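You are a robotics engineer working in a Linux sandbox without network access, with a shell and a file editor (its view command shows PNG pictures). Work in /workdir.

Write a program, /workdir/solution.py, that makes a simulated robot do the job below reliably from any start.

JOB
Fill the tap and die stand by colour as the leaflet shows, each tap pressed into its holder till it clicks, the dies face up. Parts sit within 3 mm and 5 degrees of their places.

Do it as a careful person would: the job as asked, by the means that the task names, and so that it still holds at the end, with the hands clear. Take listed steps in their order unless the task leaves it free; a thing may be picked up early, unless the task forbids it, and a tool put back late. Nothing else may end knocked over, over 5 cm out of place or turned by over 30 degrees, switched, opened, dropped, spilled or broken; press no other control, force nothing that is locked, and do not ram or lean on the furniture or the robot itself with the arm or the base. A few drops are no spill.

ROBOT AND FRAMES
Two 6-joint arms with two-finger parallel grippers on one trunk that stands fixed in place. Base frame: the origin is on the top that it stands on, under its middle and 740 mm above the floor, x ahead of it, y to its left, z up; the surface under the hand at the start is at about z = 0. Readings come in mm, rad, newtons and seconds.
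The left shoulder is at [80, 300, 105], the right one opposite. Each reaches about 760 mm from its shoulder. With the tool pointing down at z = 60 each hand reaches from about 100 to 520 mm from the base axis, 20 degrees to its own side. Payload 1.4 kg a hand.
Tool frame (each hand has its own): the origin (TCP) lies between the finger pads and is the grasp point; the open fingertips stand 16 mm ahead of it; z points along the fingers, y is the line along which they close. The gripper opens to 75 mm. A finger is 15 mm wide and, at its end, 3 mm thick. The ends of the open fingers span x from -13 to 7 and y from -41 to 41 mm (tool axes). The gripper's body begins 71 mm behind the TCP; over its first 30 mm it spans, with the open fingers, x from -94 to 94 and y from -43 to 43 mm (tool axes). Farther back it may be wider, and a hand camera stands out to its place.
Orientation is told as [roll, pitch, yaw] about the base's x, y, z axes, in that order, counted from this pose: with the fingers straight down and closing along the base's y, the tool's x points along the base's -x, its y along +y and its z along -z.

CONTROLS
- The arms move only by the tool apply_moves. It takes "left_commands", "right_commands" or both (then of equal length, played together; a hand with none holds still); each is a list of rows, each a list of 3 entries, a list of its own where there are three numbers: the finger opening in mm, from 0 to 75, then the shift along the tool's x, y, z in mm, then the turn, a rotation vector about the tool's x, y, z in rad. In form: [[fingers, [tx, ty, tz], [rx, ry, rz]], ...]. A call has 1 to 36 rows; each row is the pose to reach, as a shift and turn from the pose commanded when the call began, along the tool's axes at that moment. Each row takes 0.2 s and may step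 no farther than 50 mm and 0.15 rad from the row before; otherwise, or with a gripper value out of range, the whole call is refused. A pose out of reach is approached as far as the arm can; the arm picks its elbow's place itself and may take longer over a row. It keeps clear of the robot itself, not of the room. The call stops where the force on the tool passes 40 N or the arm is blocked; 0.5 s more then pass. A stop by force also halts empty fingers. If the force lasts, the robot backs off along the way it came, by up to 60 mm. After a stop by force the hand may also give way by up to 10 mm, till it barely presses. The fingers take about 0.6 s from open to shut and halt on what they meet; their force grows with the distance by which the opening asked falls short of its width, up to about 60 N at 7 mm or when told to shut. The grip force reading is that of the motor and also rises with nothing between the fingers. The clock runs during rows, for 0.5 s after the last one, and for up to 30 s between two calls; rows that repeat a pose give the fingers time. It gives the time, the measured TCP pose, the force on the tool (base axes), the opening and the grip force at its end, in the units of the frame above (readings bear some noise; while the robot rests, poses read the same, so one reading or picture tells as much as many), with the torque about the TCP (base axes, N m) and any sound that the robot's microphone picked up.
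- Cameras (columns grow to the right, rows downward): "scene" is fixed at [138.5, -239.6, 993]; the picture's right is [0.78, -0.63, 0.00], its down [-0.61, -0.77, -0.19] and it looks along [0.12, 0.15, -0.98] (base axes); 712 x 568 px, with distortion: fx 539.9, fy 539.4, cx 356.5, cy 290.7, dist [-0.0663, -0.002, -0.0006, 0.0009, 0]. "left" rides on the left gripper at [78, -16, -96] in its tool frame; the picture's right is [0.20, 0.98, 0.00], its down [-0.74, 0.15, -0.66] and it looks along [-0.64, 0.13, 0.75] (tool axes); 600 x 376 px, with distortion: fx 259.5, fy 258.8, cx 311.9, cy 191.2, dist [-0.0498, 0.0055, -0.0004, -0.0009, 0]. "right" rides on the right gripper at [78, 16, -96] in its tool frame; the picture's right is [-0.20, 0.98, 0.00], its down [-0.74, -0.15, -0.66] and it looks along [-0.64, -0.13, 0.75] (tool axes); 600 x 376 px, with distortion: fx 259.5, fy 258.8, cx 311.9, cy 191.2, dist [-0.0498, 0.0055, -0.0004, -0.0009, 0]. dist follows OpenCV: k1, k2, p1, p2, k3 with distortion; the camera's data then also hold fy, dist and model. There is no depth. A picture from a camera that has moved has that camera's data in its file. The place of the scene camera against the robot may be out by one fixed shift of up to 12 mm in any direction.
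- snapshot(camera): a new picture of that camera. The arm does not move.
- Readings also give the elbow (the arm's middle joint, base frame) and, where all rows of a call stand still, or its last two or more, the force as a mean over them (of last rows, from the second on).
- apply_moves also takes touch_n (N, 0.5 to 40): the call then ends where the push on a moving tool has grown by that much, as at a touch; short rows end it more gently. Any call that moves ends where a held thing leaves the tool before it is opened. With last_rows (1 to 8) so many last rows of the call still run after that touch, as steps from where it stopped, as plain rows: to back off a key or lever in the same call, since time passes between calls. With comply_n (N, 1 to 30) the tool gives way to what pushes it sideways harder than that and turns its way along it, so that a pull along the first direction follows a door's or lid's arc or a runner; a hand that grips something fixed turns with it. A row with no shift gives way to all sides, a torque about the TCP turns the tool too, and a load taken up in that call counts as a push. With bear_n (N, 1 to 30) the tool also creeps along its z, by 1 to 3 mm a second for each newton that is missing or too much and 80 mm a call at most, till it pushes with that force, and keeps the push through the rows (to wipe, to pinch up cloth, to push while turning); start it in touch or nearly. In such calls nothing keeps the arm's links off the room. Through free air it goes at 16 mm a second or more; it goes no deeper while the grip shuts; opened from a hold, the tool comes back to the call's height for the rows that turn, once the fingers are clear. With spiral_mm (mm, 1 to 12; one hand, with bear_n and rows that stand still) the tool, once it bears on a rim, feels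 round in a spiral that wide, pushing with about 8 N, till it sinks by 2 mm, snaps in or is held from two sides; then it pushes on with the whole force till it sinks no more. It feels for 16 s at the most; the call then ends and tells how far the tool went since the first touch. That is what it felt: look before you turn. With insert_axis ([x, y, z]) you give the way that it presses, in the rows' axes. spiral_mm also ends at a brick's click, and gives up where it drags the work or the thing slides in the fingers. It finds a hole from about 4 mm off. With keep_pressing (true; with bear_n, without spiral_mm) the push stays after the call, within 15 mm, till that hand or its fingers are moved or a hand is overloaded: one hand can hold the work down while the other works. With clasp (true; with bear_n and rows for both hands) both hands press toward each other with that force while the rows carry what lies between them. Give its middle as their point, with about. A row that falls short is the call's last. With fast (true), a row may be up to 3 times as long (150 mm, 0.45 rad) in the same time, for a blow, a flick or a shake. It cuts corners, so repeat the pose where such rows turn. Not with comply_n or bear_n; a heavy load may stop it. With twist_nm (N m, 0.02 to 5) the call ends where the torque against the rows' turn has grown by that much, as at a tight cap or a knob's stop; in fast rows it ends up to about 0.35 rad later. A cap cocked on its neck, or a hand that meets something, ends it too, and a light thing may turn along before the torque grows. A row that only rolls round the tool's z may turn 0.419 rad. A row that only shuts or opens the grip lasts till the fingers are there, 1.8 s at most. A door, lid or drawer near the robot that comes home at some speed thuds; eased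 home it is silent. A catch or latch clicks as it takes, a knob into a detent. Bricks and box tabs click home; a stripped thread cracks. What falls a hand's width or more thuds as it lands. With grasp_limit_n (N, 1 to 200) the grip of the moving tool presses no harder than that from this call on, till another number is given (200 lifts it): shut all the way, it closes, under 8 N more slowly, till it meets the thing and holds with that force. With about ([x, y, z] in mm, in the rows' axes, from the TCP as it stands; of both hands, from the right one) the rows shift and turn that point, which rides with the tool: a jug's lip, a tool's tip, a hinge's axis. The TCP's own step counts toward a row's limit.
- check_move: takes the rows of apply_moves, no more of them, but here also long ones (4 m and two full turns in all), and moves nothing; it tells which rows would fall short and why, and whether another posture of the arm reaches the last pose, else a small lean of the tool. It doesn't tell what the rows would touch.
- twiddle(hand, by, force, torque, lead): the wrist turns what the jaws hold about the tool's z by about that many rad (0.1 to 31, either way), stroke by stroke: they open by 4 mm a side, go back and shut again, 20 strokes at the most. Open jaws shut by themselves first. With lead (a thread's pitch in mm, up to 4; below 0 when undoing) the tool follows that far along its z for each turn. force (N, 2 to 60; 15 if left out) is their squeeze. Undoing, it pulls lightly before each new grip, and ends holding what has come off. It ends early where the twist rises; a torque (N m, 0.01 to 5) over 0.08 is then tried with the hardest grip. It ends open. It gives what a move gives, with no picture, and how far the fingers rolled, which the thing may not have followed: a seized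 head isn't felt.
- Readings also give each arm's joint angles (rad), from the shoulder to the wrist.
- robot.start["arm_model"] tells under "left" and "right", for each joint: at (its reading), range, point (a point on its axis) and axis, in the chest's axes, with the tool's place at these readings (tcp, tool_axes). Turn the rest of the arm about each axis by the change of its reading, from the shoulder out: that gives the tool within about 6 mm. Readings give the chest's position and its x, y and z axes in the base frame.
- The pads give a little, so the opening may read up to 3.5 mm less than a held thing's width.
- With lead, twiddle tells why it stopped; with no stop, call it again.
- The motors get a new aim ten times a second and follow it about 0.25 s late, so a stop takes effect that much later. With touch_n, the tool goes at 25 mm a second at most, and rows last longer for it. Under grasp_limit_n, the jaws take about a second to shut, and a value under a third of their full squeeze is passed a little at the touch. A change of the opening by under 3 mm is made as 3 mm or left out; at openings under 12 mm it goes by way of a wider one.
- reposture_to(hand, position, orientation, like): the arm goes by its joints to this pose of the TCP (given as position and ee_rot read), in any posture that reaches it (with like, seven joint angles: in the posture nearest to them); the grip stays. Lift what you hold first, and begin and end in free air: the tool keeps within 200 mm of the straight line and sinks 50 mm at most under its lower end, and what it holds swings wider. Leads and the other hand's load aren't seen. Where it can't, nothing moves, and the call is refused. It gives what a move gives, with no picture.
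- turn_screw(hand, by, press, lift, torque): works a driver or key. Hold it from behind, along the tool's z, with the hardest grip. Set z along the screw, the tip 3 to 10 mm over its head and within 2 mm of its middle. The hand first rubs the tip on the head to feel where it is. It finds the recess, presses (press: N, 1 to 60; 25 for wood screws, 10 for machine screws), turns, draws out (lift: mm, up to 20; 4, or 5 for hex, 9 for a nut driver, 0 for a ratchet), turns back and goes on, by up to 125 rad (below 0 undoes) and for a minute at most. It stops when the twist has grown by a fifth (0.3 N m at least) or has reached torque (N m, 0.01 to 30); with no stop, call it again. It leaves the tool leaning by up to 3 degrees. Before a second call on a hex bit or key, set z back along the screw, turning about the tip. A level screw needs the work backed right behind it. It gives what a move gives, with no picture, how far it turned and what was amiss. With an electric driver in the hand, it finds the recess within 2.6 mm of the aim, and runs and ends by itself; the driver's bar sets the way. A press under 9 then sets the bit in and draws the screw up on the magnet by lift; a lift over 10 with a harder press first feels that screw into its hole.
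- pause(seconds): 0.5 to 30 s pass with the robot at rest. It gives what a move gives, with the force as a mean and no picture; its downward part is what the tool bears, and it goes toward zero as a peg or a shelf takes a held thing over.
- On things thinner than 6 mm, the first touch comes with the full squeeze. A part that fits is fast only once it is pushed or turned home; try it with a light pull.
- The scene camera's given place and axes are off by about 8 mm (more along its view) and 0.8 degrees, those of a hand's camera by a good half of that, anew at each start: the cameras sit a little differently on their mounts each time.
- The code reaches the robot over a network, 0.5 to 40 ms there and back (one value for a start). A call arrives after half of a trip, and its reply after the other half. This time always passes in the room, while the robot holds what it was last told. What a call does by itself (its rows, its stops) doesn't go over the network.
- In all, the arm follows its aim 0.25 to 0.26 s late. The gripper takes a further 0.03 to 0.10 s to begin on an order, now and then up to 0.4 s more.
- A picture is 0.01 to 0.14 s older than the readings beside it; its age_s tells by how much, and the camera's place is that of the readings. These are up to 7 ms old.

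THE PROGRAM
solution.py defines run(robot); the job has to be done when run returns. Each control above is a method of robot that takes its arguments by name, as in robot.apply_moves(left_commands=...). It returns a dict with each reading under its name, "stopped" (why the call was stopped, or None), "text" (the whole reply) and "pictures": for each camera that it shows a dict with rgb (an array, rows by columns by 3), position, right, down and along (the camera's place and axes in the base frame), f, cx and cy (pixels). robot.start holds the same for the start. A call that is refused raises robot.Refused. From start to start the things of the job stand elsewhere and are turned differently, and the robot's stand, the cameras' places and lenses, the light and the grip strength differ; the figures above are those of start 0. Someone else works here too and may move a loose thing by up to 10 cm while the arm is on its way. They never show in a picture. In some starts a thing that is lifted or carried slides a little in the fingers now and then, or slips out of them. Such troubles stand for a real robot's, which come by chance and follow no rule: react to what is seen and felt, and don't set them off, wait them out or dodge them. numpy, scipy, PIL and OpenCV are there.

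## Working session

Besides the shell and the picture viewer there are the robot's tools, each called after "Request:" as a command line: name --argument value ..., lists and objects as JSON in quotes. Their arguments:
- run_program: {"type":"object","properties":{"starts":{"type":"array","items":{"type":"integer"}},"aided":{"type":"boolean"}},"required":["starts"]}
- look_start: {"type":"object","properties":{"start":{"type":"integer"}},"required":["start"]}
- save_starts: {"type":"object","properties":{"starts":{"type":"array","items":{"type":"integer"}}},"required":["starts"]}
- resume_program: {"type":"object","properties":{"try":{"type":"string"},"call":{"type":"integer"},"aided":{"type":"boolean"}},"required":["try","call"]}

Start 0 reads:
clock: 0.0
left_position: [398.0, 293.5, 113.0]
left_ee_rot: [-0.014, 0.007, 0.007]
left_force: [0.2, -0.4, 0.3]
left_wrist_torque: [0.04, -0.02, -0.01]
left_finger_gap: 75.0
left_gripper_force: 0.0
left_joint angles: [0.009, 0.436, 0.0, 1.342, 1.372, 1.557, 0.017]
left_elbow: [192.1, 299.1, 343.8]
right_position: [398.5, -293.6, 121.3]
right_ee_rot: [0.016, 0.019, -0.011]
right_force: [-0.3, -0.4, -0.4]
right_wrist_torque: [0.02, -0.02, 0.01]
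right_finger_gap: 75.0
right_gripper_force: 0.1
right_joint angles: [0.009, 0.452, 0.0, 1.286, 1.421, 1.555, 0.019]
right_elbow: [195.1, -298.9, 343.1]
chest position: [0.1, -0.0, 104.9]
chest axes: [[1.0, 0.0, 0.0], [0.0, 1.0, 0.0], [0.0, 0.0, 1.0]]
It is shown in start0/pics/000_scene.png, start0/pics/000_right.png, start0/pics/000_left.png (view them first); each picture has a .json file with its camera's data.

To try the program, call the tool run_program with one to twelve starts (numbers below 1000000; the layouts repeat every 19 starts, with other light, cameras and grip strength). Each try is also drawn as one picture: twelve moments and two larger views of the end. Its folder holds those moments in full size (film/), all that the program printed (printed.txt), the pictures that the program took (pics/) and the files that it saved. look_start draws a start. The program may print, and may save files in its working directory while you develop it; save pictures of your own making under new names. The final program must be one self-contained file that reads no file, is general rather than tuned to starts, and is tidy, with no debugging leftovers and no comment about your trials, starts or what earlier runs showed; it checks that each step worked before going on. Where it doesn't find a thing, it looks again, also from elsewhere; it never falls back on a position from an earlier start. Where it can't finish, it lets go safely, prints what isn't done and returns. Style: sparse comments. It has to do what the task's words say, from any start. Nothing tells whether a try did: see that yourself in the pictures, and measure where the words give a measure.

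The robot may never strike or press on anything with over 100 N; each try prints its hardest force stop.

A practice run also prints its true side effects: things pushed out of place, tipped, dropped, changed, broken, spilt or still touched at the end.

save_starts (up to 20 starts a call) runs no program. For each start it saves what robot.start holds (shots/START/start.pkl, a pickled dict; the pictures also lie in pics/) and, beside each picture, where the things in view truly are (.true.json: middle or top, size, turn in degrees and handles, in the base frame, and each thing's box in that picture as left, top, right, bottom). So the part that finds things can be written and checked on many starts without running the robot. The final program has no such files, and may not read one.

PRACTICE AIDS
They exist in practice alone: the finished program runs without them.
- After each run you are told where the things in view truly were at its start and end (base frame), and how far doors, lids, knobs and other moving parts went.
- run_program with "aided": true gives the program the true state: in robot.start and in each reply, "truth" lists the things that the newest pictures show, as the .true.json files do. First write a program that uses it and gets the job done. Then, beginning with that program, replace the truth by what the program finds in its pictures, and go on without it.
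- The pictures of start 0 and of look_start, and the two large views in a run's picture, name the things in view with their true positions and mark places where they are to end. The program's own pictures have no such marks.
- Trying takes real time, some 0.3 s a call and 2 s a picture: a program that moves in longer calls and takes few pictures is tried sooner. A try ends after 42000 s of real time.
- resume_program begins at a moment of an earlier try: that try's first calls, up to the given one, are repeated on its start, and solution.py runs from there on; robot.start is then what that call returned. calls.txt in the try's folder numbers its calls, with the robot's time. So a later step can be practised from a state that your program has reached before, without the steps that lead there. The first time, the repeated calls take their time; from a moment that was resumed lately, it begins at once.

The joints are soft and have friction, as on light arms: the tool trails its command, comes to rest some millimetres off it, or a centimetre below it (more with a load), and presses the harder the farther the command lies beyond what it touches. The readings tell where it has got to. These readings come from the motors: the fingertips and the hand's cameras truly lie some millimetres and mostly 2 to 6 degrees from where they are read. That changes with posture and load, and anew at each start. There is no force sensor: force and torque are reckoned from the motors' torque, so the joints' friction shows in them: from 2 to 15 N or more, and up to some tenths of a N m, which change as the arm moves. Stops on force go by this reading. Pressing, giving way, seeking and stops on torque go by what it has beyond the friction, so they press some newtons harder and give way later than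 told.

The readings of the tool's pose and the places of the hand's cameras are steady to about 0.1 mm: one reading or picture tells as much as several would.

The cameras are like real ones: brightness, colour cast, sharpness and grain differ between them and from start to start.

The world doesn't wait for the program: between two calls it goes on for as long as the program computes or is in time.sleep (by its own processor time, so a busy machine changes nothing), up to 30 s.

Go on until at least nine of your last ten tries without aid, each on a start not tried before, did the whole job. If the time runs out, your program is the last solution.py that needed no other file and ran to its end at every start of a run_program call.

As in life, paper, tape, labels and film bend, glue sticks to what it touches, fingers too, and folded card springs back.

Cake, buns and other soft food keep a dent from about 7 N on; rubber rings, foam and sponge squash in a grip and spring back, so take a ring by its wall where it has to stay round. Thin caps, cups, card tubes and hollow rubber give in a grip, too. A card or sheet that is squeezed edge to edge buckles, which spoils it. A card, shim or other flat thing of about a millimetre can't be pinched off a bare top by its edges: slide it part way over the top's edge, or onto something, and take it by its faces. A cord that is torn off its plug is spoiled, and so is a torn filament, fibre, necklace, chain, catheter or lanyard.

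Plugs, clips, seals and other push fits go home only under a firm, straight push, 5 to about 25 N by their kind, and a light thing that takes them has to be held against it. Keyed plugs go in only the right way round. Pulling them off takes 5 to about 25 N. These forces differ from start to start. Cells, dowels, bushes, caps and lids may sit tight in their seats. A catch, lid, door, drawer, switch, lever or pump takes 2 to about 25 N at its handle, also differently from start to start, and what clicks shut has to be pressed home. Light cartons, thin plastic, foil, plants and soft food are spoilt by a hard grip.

```bash
cd /workdir; ls -laR . | head -50; cat start0/pics/*.json; nproc; python3 -c "import cv2, scipy, numpy; print(cv2.__version__, scipy.__version__, numpy.__version__)"
```

```text
.:
total 16
drwxr-xr-x  4 agent agent 4096 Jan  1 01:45 .
drwxr-xr-x 22 root  root  4096 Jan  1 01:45 ..
drwxr-xr-x  2 agent agent 4096 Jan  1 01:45 pics
drwxr-xr-x  3 agent agent 4096 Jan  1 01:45 start0

./pics:
total 8
drwxr-xr-x 2 agent agent 4096 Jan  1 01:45 .
drwxr-xr-x 4 agent agent 4096 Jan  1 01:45 ..

./start0:
total 12
drwxr-xr-x 3 agent agent 4096 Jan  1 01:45 .
drwxr-xr-x 4 agent agent 4096 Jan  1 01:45 ..
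drwxr-xr-x 2 agent agent 4096 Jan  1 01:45 pics

./start0/pics:
total 1212
drwxr-xr-x 2 agent agent   4096 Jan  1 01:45 .
drwxr-xr-x 3 agent agent   4096 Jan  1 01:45 ..
-rw-r--r-- 1 agent agent    274 Jan  1  1970 000_left.json
-rw-r--r-- 1 agent agent 346445 Jan  1  1970 000_left.png
-rw-r--r-- 1 agent agent    277 Jan  1  1970 000_right.json
-rw-r--r-- 1 agent agent 280379 Jan  1  1970 000_right.png
-rw-r--r-- 1 agent agent    273 Jan  1  1970 000_scene.json
-rw-r--r-- 1 agent agent 586654 Jan  1  1970 000_scene.png
{"position": [320.3, 278.2, 209.7], "right": [-0.2101, 0.9776, -0.0138], "down": [0.7427, 0.1688, 0.648], "along": [0.6358, 0.126, -0.7615], "f": 259.5, "cx": 311.9, "cy": 191.2, "fy": 258.8, "dist": [-0.0498, 0.0055, -0.0004, -0.0009, 0], "model": "radial", "age_s": 0.095}{"position": [321.7, -278.4, 220.2], "right": [0.2127, 0.9771, 0.0103], "down": [0.7495, -0.1699, 0.6398], "along": [0.6269, -0.1282, -0.7685], "f": 259.5, "cx": 311.9, "cy": 191.2, "fy": 258.8, "dist": [-0.0498, 0.0055, -0.0004, -0.0009, 0], "model": "radial", "age_s": 0.082}{"position": [138.5, -239.6, 993.0], "right": [0.7803, -0.6254, 0.0], "down": [-0.6137, -0.7658, -0.1922], "along": [0.1202, 0.15, -0.9813], "f": 539.9, "cx": 356.5, "cy": 290.7, "fy": 539.4, "dist": [-0.0663, -0.002, -0.0006, 0.0009, 0], "model": "radial", "age_s": 0.085}2
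4.12.0 1.16.1 2.3.5
```

View /workdir/start0/pics/000_scene.png

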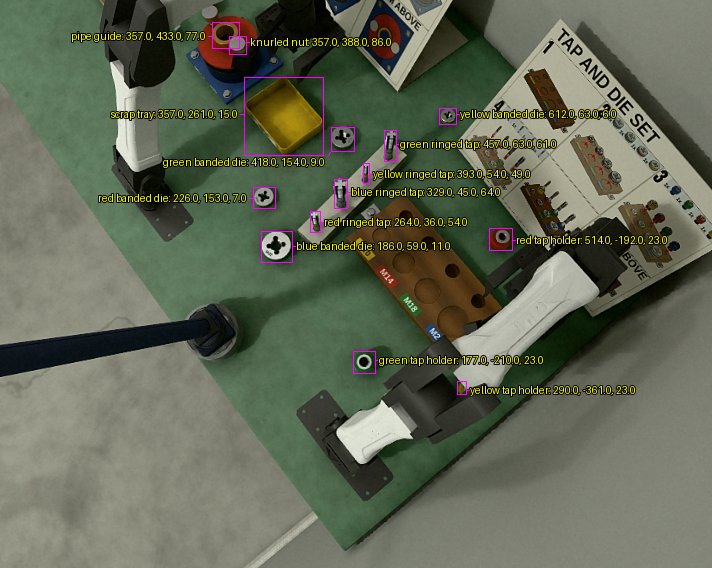

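View /workdir/start0/pics/000_right.png

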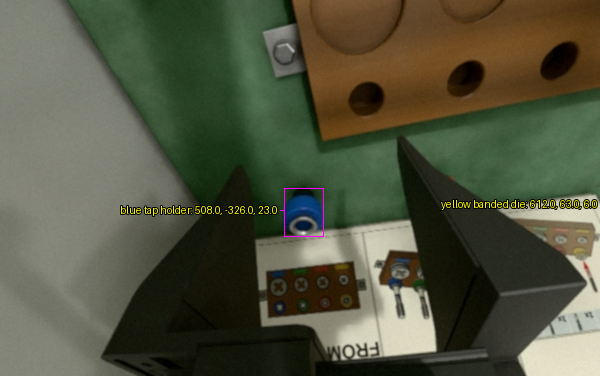

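View /workdir/start0/pics/000_left.png

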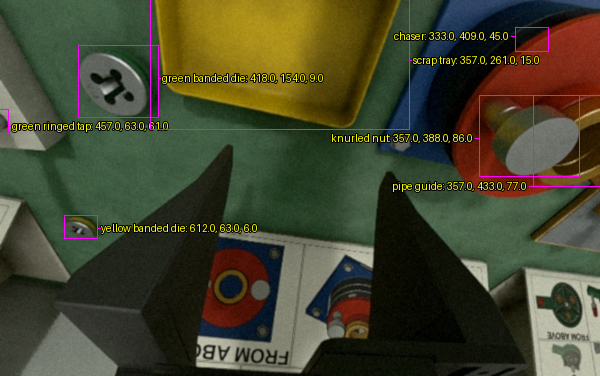

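Request:
save_starts --starts '[0,1,2,3,4,5,6,7,8,9,10,11,12,13,14,15,16,17,18]'

```text
shots/0: start.pkl, pics/000_scene.true.json, pics/000_right.true.json, pics/000_left.true.json
shots/1: start.pkl, pics/000_scene.true.json, pics/000_right.true.json, pics/000_left.true.json
shots/2: start.pkl, pics/000_scene.true.json, pics/000_right.true.json, pics/000_left.true.json
shots/3: start.pkl, pics/000_scene.true.json, pics/000_right.true.json, pics/000_left.true.json
shots/4: start.pkl, pics/000_scene.true.json, pics/000_right.true.json, pics/000_left.true.json
shots/5: start.pkl, pics/000_scene.true.json, pics/000_right.true.json, pics/000_left.true.json
shots/6: start.pkl, pics/000_scene.true.json, pics/000_right.true.json, pics/000_left.true.json
shots/7: start.pkl, pics/000_scene.true.json, pics/000_right.true.json, pics/000_left.true.json
shots/8: start.pkl, pics/000_scene.true.json, pics/000_right.true.json, pics/000_left.true.json
shots/9: start.pkl, pics/000_scene.true.json, pics/000_right.true.json, pics/000_left.true.json
shots/10: start.pkl, pics/000_scene.true.json, pics/000_right.true.json, pics/000_left.true.json
shots/11: start.pkl, pics/000_scene.true.json, pics/000_right.true.json, pics/000_left.true.json
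shots/12: start.pkl, pics/000_scene.true.json, pics/000_right.true.json, pics/000_left.true.json
shots/13: start.pkl, pics/000_scene.true.json, pics/000_right.true.json, pics/000_left.true.json
shots/14: start.pkl, pics/000_scene.true.json, pics/000_right.true.json, pics/000_left.true.json
shots/15: start.pkl, pics/000_scene.true.json, pics/000_right.true.json, pics/000_left.true.json
shots/16: start.pkl, pics/000_scene.true.json, pics/000_right.true.json, pics/000_left.true.json
shots/17: start.pkl, pics/000_scene.true.json, pics/000_right.true.json, pics/000_left.true.json
shots/18: start.pkl, pics/000_scene.true.json, pics/000_right.true.json, pics/000_left.true.json
```

```bash
cd /workdir; ls shots/0/pics; cat shots/0/pics/000_scene.true.json; echo; cat shots/0/pics/000_right.true.json; echo; python3 -c "
import pickle
d=pickle.load(open('shots/0/start.pkl','rb'))
for k,v in d.items():
    if k=='pictures':
        for c,p in v.items():
            print(c,{a:(b if a!='rgb' else b.shape) for a,b in p.items()})
    else: print(k,':',v)
"
```

```text
000_left.json
000_left.png
000_left.true.json
000_right.json
000_right.png
000_right.true.json
000_scene.json
000_scene.png
000_scene.true.json
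{"time_s": 0.0, "things": [{"name": "yellow tap holder", "centre": [290.0, -361.0, 23.0], "size": [38.0, 38.0, 46.0], "yaw": 132.0, "tilt": 0, "foot_top_z": [0.0, 46.0], "box": [457, 381, 466, 394]}, {"name": "yellow banded die", "centre": [612.0, 63.0, 6.0], "size": [30.0, 30.0, 11.0], "yaw": -15.0, "tilt": 0, "foot_top_z": [0.0, 11.0], "box": [439, 108, 456, 124]}, {"name": "red tap holder", "centre": [514.0, -192.0, 23.0], "size": [38.0, 38.0, 46.0], "yaw": -66.0, "tilt": 0, "foot_top_z": [0.0, 46.0], "box": [489, 228, 512, 250]}, {"name": "red banded die", "centre": [226.0, 153.0, 7.0], "size": [38.0, 38.0, 14.0], "yaw": -102.0, "tilt": 0, "foot_top_z": [0.0, 14.0], "box": [253, 187, 275, 208]}, {"name": "green tap holder", "centre": [177.0, -210.0, 23.0], "size": [38.0, 38.0, 46.0], "yaw": 175.0, "tilt": 0, "foot_top_z": [0.0, 46.0], "box": [353, 351, 375, 373]}, {"name": "green banded die", "centre": [418.0, 154.0, 9.0], "size": [45.0, 45.0, 18.0], "yaw": 21.0, "tilt": 0, "foot_top_z": [0.0, 18.0], "box": [331, 127, 354, 151]}, {"name": "blue tap holder", "centre": [508.0, -326.0, 23.0], "size": [38.0, 38.0, 46.0], "yaw": -82.0, "tilt": 0, "foot_top_z": [0.0, 46.0]}, {"name": "blue banded die", "centre": [186.0, 59.0, 11.0], "size": [55.0, 55.0, 22.0], "yaw": -77.0, "tilt": 0, "foot_top_z": [0.0, 22.0], "box": [261, 231, 292, 262]}, {"name": "yellow ringed tap", "centre": [393.0, 54.0, 49.0], "size": [10.0, 10.0, 88.0], "yaw": -82.0, "tilt": 0, "foot_top_z": [5.0, 93.0], "box": [363, 163, 369, 183]}, {"name": "red ringed tap", "centre": [264.0, 36.0, 54.0], "size": [14.0, 14.0, 98.0], "yaw": -82.0, "tilt": 0, "foot_top_z": [5.0, 103.0], "box": [310, 211, 320, 232]}, {"name": "green ringed tap", "centre": [457.0, 63.0, 61.0], "size": [17.0, 17.0, 112.0], "yaw": -82.0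, "tilt": 0, "foot_top_z": [5.0, 117.0], "box": [384, 130, 396, 161]}, {"name": "blue ringed tap", "centre": [329.0, 45.0, 64.0], "size": [21.0, 21.0, 118.0], "yaw": -82.0, "tilt": 0, "foot_top_z": [5.0, 123.0], "box": [334, 179, 347, 208]}, {"name": "knurled nut", "centre": [357.0, 388.0, 86.0], "size": [29.0, 29.0, 40.0], "yaw": -90.0, "tilt": 0, "foot_top_z": [66.0, 106.0], "box": [229, 36, 246, 54]}, {"name": "scrap tray", "centre": [357.0, 261.0, 15.0], "size": [130.0, 100.0, 30.0], "yaw": -90.0, "tilt": 0, "foot_top_z": [0.0, 30.0], "box": [244, 77, 323, 155]}, {"name": "chaser", "centre": [333.0, 409.0, 45.0], "size": [36.0, 14.0, 30.0], "yaw": -135.0, "tilt": 0, "foot_top_z": [30.0, 60.0]}, {"name": "pipe guide", "centre": [357.0, 433.0, 77.0], "size": [50.0, 50.0, 28.0], "yaw": -90.0, "tilt": 0, "foot_top_z": [63.0, 91.0], "box": [212, 22, 239, 48]}]}
{"time_s": 0.0, "things": [{"name": "yellow tap holder", "centre": [290.0, -361.0, 23.0], "size": [38.0, 38.0, 46.0], "yaw": 132.0, "tilt": 0, "foot_top_z": [0.0, 46.0]}, {"name": "yellow banded die", "centre": [612.0, 63.0, 6.0], "size": [30.0, 30.0, 11.0], "yaw": -15.0, "tilt": 0, "foot_top_z": [0.0, 11.0], "box": [611, 194, 629, 216]}, {"name": "red tap holder", "centre": [514.0, -192.0, 23.0], "size": [38.0, 38.0, 46.0], "yaw": -66.0, "tilt": 0, "foot_top_z": [0.0, 46.0]}, {"name": "red banded die", "centre": [226.0, 153.0, 7.0], "size": [38.0, 38.0, 14.0], "yaw": -102.0, "tilt": 0, "foot_top_z": [0.0, 14.0]}, {"name": "green tap holder", "centre": [177.0, -210.0, 23.0], "size": [38.0, 38.0, 46.0], "yaw": 175.0, "tilt": 0, "foot_top_z": [0.0, 46.0]}, {"name": "green banded die", "centre": [418.0, 154.0, 9.0], "size": [45.0, 45.0, 18.0], "yaw": 21.0, "tilt": 0, "foot_top_z": [0.0, 18.0]}, {"name": "blue tap holder",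 "centre": [508.0, -326.0, 23.0], "size": [38.0, 38.0, 46.0], "yaw": -82.0, "tilt": 0, "foot_top_z": [0.0, 46.0], "box": [284, 188, 323, 236]}, {"name": "blue banded die", "centre": [186.0, 59.0, 11.0], "size": [55.0, 55.0, 22.0], "yaw": -77.0, "tilt": 0, "foot_top_z": [0.0, 22.0]}, {"name": "yellow ringed tap", "centre": [393.0, 54.0, 49.0], "size": [10.0, 10.0, 88.0], "yaw": -82.0, "tilt": 0, "foot_top_z": [5.0, 93.0]}, {"name": "red ringed tap", "centre": [264.0, 36.0, 54.0], "size": [14.0, 14.0, 98.0], "yaw": -82.0, "tilt": 0, "foot_top_z": [5.0, 103.0]}, {"name": "green ringed tap", "centre": [457.0, 63.0, 61.0], "size": [17.0, 17.0, 112.0], "yaw": -82.0, "tilt": 0, "foot_top_z": [5.0, 117.0]}, {"name": "blue ringed tap", "centre": [329.0, 45.0, 64.0], "size": [21.0, 21.0, 118.0], "yaw": -82.0, "tilt": 0, "foot_top_z": [5.0, 123.0]}, {"name": "knurled nut", "centre": [357.0, 388.0, 86.0], "size": [29.0, 29.0, 40.0], "yaw": -90.0, "tilt": 0, "foot_top_z": [66.0, 106.0]}, {"name": "scrap tray", "centre": [357.0, 261.0, 15.0], "size": [130.0, 100.0, 30.0], "yaw": -90.0, "tilt": 0, "foot_top_z": [0.0, 30.0]}, {"name": "chaser", "centre": [333.0, 409.0, 45.0], "size": [36.0, 14.0, 30.0], "yaw": -135.0, "tilt": 0, "foot_top_z": [30.0, 60.0]}, {"name": "pipe guide", "centre": [357.0, 433.0, 77.0], "size": [50.0, 50.0, 28.0], "yaw": -90.0, "tilt": 0, "foot_top_z": [63.0, 91.0]}]}
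stopped : None
text : clock: 0.0
left_position: [398.0, 293.5, 113.0]
left_ee_rot: [-0.014, 0.007, 0.007]
left_force: [0.2, -0.4, 0.3]
left_wrist_torque: [0.04, -0.02, -0.01]
left_finger_gap: 75.0
left_gripper_force: 0.0
left_joint angles: [0.009, 0.436, 0.0, 1.342, 1.372, 1.557, 0.017]
left_elbow: [192.1, 299.1, 343.8]
right_position: [398.5, -293.6, 121.3]
right_ee_rot: [0.016, 0.019, -0.011]
right_force: [-0.3, -0.4, -0.4]
right_wrist_torque: [0.02, -0.02, 0.01]
right_finger_gap: 75.0
right_gripper_force: 0.1
right_joint angles: [0.009, 0.452, 0.0, 1.286, 1.421, 1.555, 0.019]
right_elbow: [195.1, -298.9, 343.1]
chest position: [0.1, -0.0, 104.9]
chest axes: [[1.0, 0.0, 0.0], [0.0, 1.0, 0.0], [0.0, 0.0, 1.0]]
clock : 0.0
left_position : [398.0, 293.5, 113.0]
left_ee_rot : [-0.014, 0.007, 0.007]
left_force : [0.2, -0.4, 0.3]
left_wrist_torque : [0.04, -0.02, -0.01]
left_finger_gap : 75.0
left_gripper_force : 0.0
left_joint angles : [0.009, 0.436, 0.0, 1.342, 1.372, 1.557, 0.017]
left_elbow : [192.1, 299.1, 343.8]
right_position : [398.5, -293.6, 121.3]
right_ee_rot : [0.016, 0.019, -0.011]
right_force : [-0.3, -0.4, -0.4]
right_wrist_torque : [0.02, -0.02, 0.01]
right_finger_gap : 75.0
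right_gripper_force : 0.1
right_joint angles : [0.009, 0.452, 0.0, 1.286, 1.421, 1.555, 0.019]
right_elbow : [195.1, -298.9, 343.1]
chest position : [0.1, -0.0, 104.9]
chest axes : [[1.0, 0.0, 0.0], [0.0, 1.0, 0.0], [0.0, 0.0, 1.0]]
scene {'position': array([ 138.5, -239.6,  993. ]), 'right': array([ 0.7803, -0.6254,  0.    ]), 'down': array([-0.6137, -0.7658, -0.1922]), 'along': array([ 0.1202,  0.15  , -0.9813]), 'f': 539.9, 'cx': 356.5, 'cy': 290.7, 'fy': 539.4, 'dist': array([-0.0663, -0.002 , -0.0006,  0.0009,  0.    ]), 'model': 'radial', 'age_s': 0.085, 'rgb': (568, 712, 3)}
right {'position': array([ 321.7, -278.4,  220.2]), 'right': array([0.2127, 0.9771, 0.0103]), 'down': array([ 0.7495, -0.1699,  0.6398]), 'along': array([ 0.6269, -0.1282, -0.7685]), 'f': 259.5, 'cx': 311.9, 'cy': 191.2, 'fy': 258.8, 'dist': array([-0.0498,  0.0055, -0.0004, -0.0009,  0.    ]), 'model': 'radial', 'age_s': 0.082, 'rgb': (376, 600, 3)}
left {'position': array([320.3, 278.2, 209.7]), 'right': array([-0.2101,  0.9776, -0.0138]), 'down': array([0.7427, 0.1688, 0.648 ]), 'along': array([ 0.6358,  0.126 , -0.7615]), 'f': 259.5, 'cx': 311.9, 'cy': 191.2, 'fy': 258.8, 'dist': array([-0.0498,  0.0055, -0.0004, -0.0009,  0.    ]), 'model': 'radial', 'age_s': 0.095, 'rgb': (376, 600, 3)}
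arm_model : {'left': {'at': [0.0096, 0.43633, 0.0, 1.34146, 1.37113, 1.55596, 0.01693], 'range': [[-2.58309, 3.01942], [-1.53589, 2.05949], [0.0, 0.0], [0.03491, 3.05433], [-1.53589, 1.53589], [0.03491, 3.10669], [-2.05949, 2.05949]], 'point': [[60.0, 300.0, -40.9], [80.0, 299.8, 0.0], [80.0, 299.8, 0.0], [191.5, 298.7, 239.3], [443.6, 296.3, 247.7], [482.6, 295.9, 173.4], [442.8, 295.8, 138.4]], 'axis': [[0.0, 0.0, -1.0], [0.0096, 1.0, 0.0], [0.0, 0.0, 0.0], [0.0096, 1.0, 0.0], [0.0096, 1.0, 0.0], [0.9999, -0.0096, -0.0072], [0.0073, 0.0147, 0.9999]], 'slides': [False, False, False, False, False, False, False], 'tcp': [397.9, 293.6, 7.8], 'tool_axes': [[-0.9999, -0.0073, 0.0074], [-0.0074, 0.9999, -0.0147], [-0.0073, -0.0147, -0.9999]]}, 'right': {'at': [0.0089, 0.45204, 0.0, 1.28613, 1.42157, 1.55474, 0.01885], 'range': [[-2.58309, 3.01942], [-1.53589, 2.05949], [0.0, 0.0], [0.03491, 3.05433], [-1.53589, 1.53589], [0.03491, 3.10669], [-2.05949, 2.05949]], 'point': [[60.0, -300.0, -40.9], [80.0, -299.8, 0.0], [80.0, -299.8, 0.0], [195.3, -298.8, 237.5], [446.9, -296.5, 255.9], [485.0, -296.2, 181.2], [444.9, -296.0, 146.6]], 'axis': [[0.0, 0.0, 1.0], [-0.0089, 1.0, 0.0], [0.0, 0.0, 0.0], [-0.0089, 1.0, 0.0], [-0.0089, 1.0, 0.0], [-0.9998, -0.0089, 0.018], [-0.0182, 0.016, -0.9997]], 'slides': [False, False, False, False, False, False, False], 'tcp': [398.5, -293.5, 16.5], 'tool_axes': [[-0.9998, 0.0099, 0.0183], [0.0102, 0.9998, 0.0158], [-0.0182, 0.016, -0.9997]]}}
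```

```bash
cd /workdir; mkdir -p tmp; python3 -c "
import cv2,numpy as np
for k in range(5):
    ims=[cv2.imread(f'shots/{i}/pics/000_scene.png') for i in range(4*k,min(19,4*k+4))]
    while len(ims)<4: ims.append(ims[0]*0)
    cv2.imwrite(f'tmp/m{k}.png',np.vstack([np.hstack(ims[:2]),np.hstack(ims[2:])]))
"
```

```text
(no output)
```

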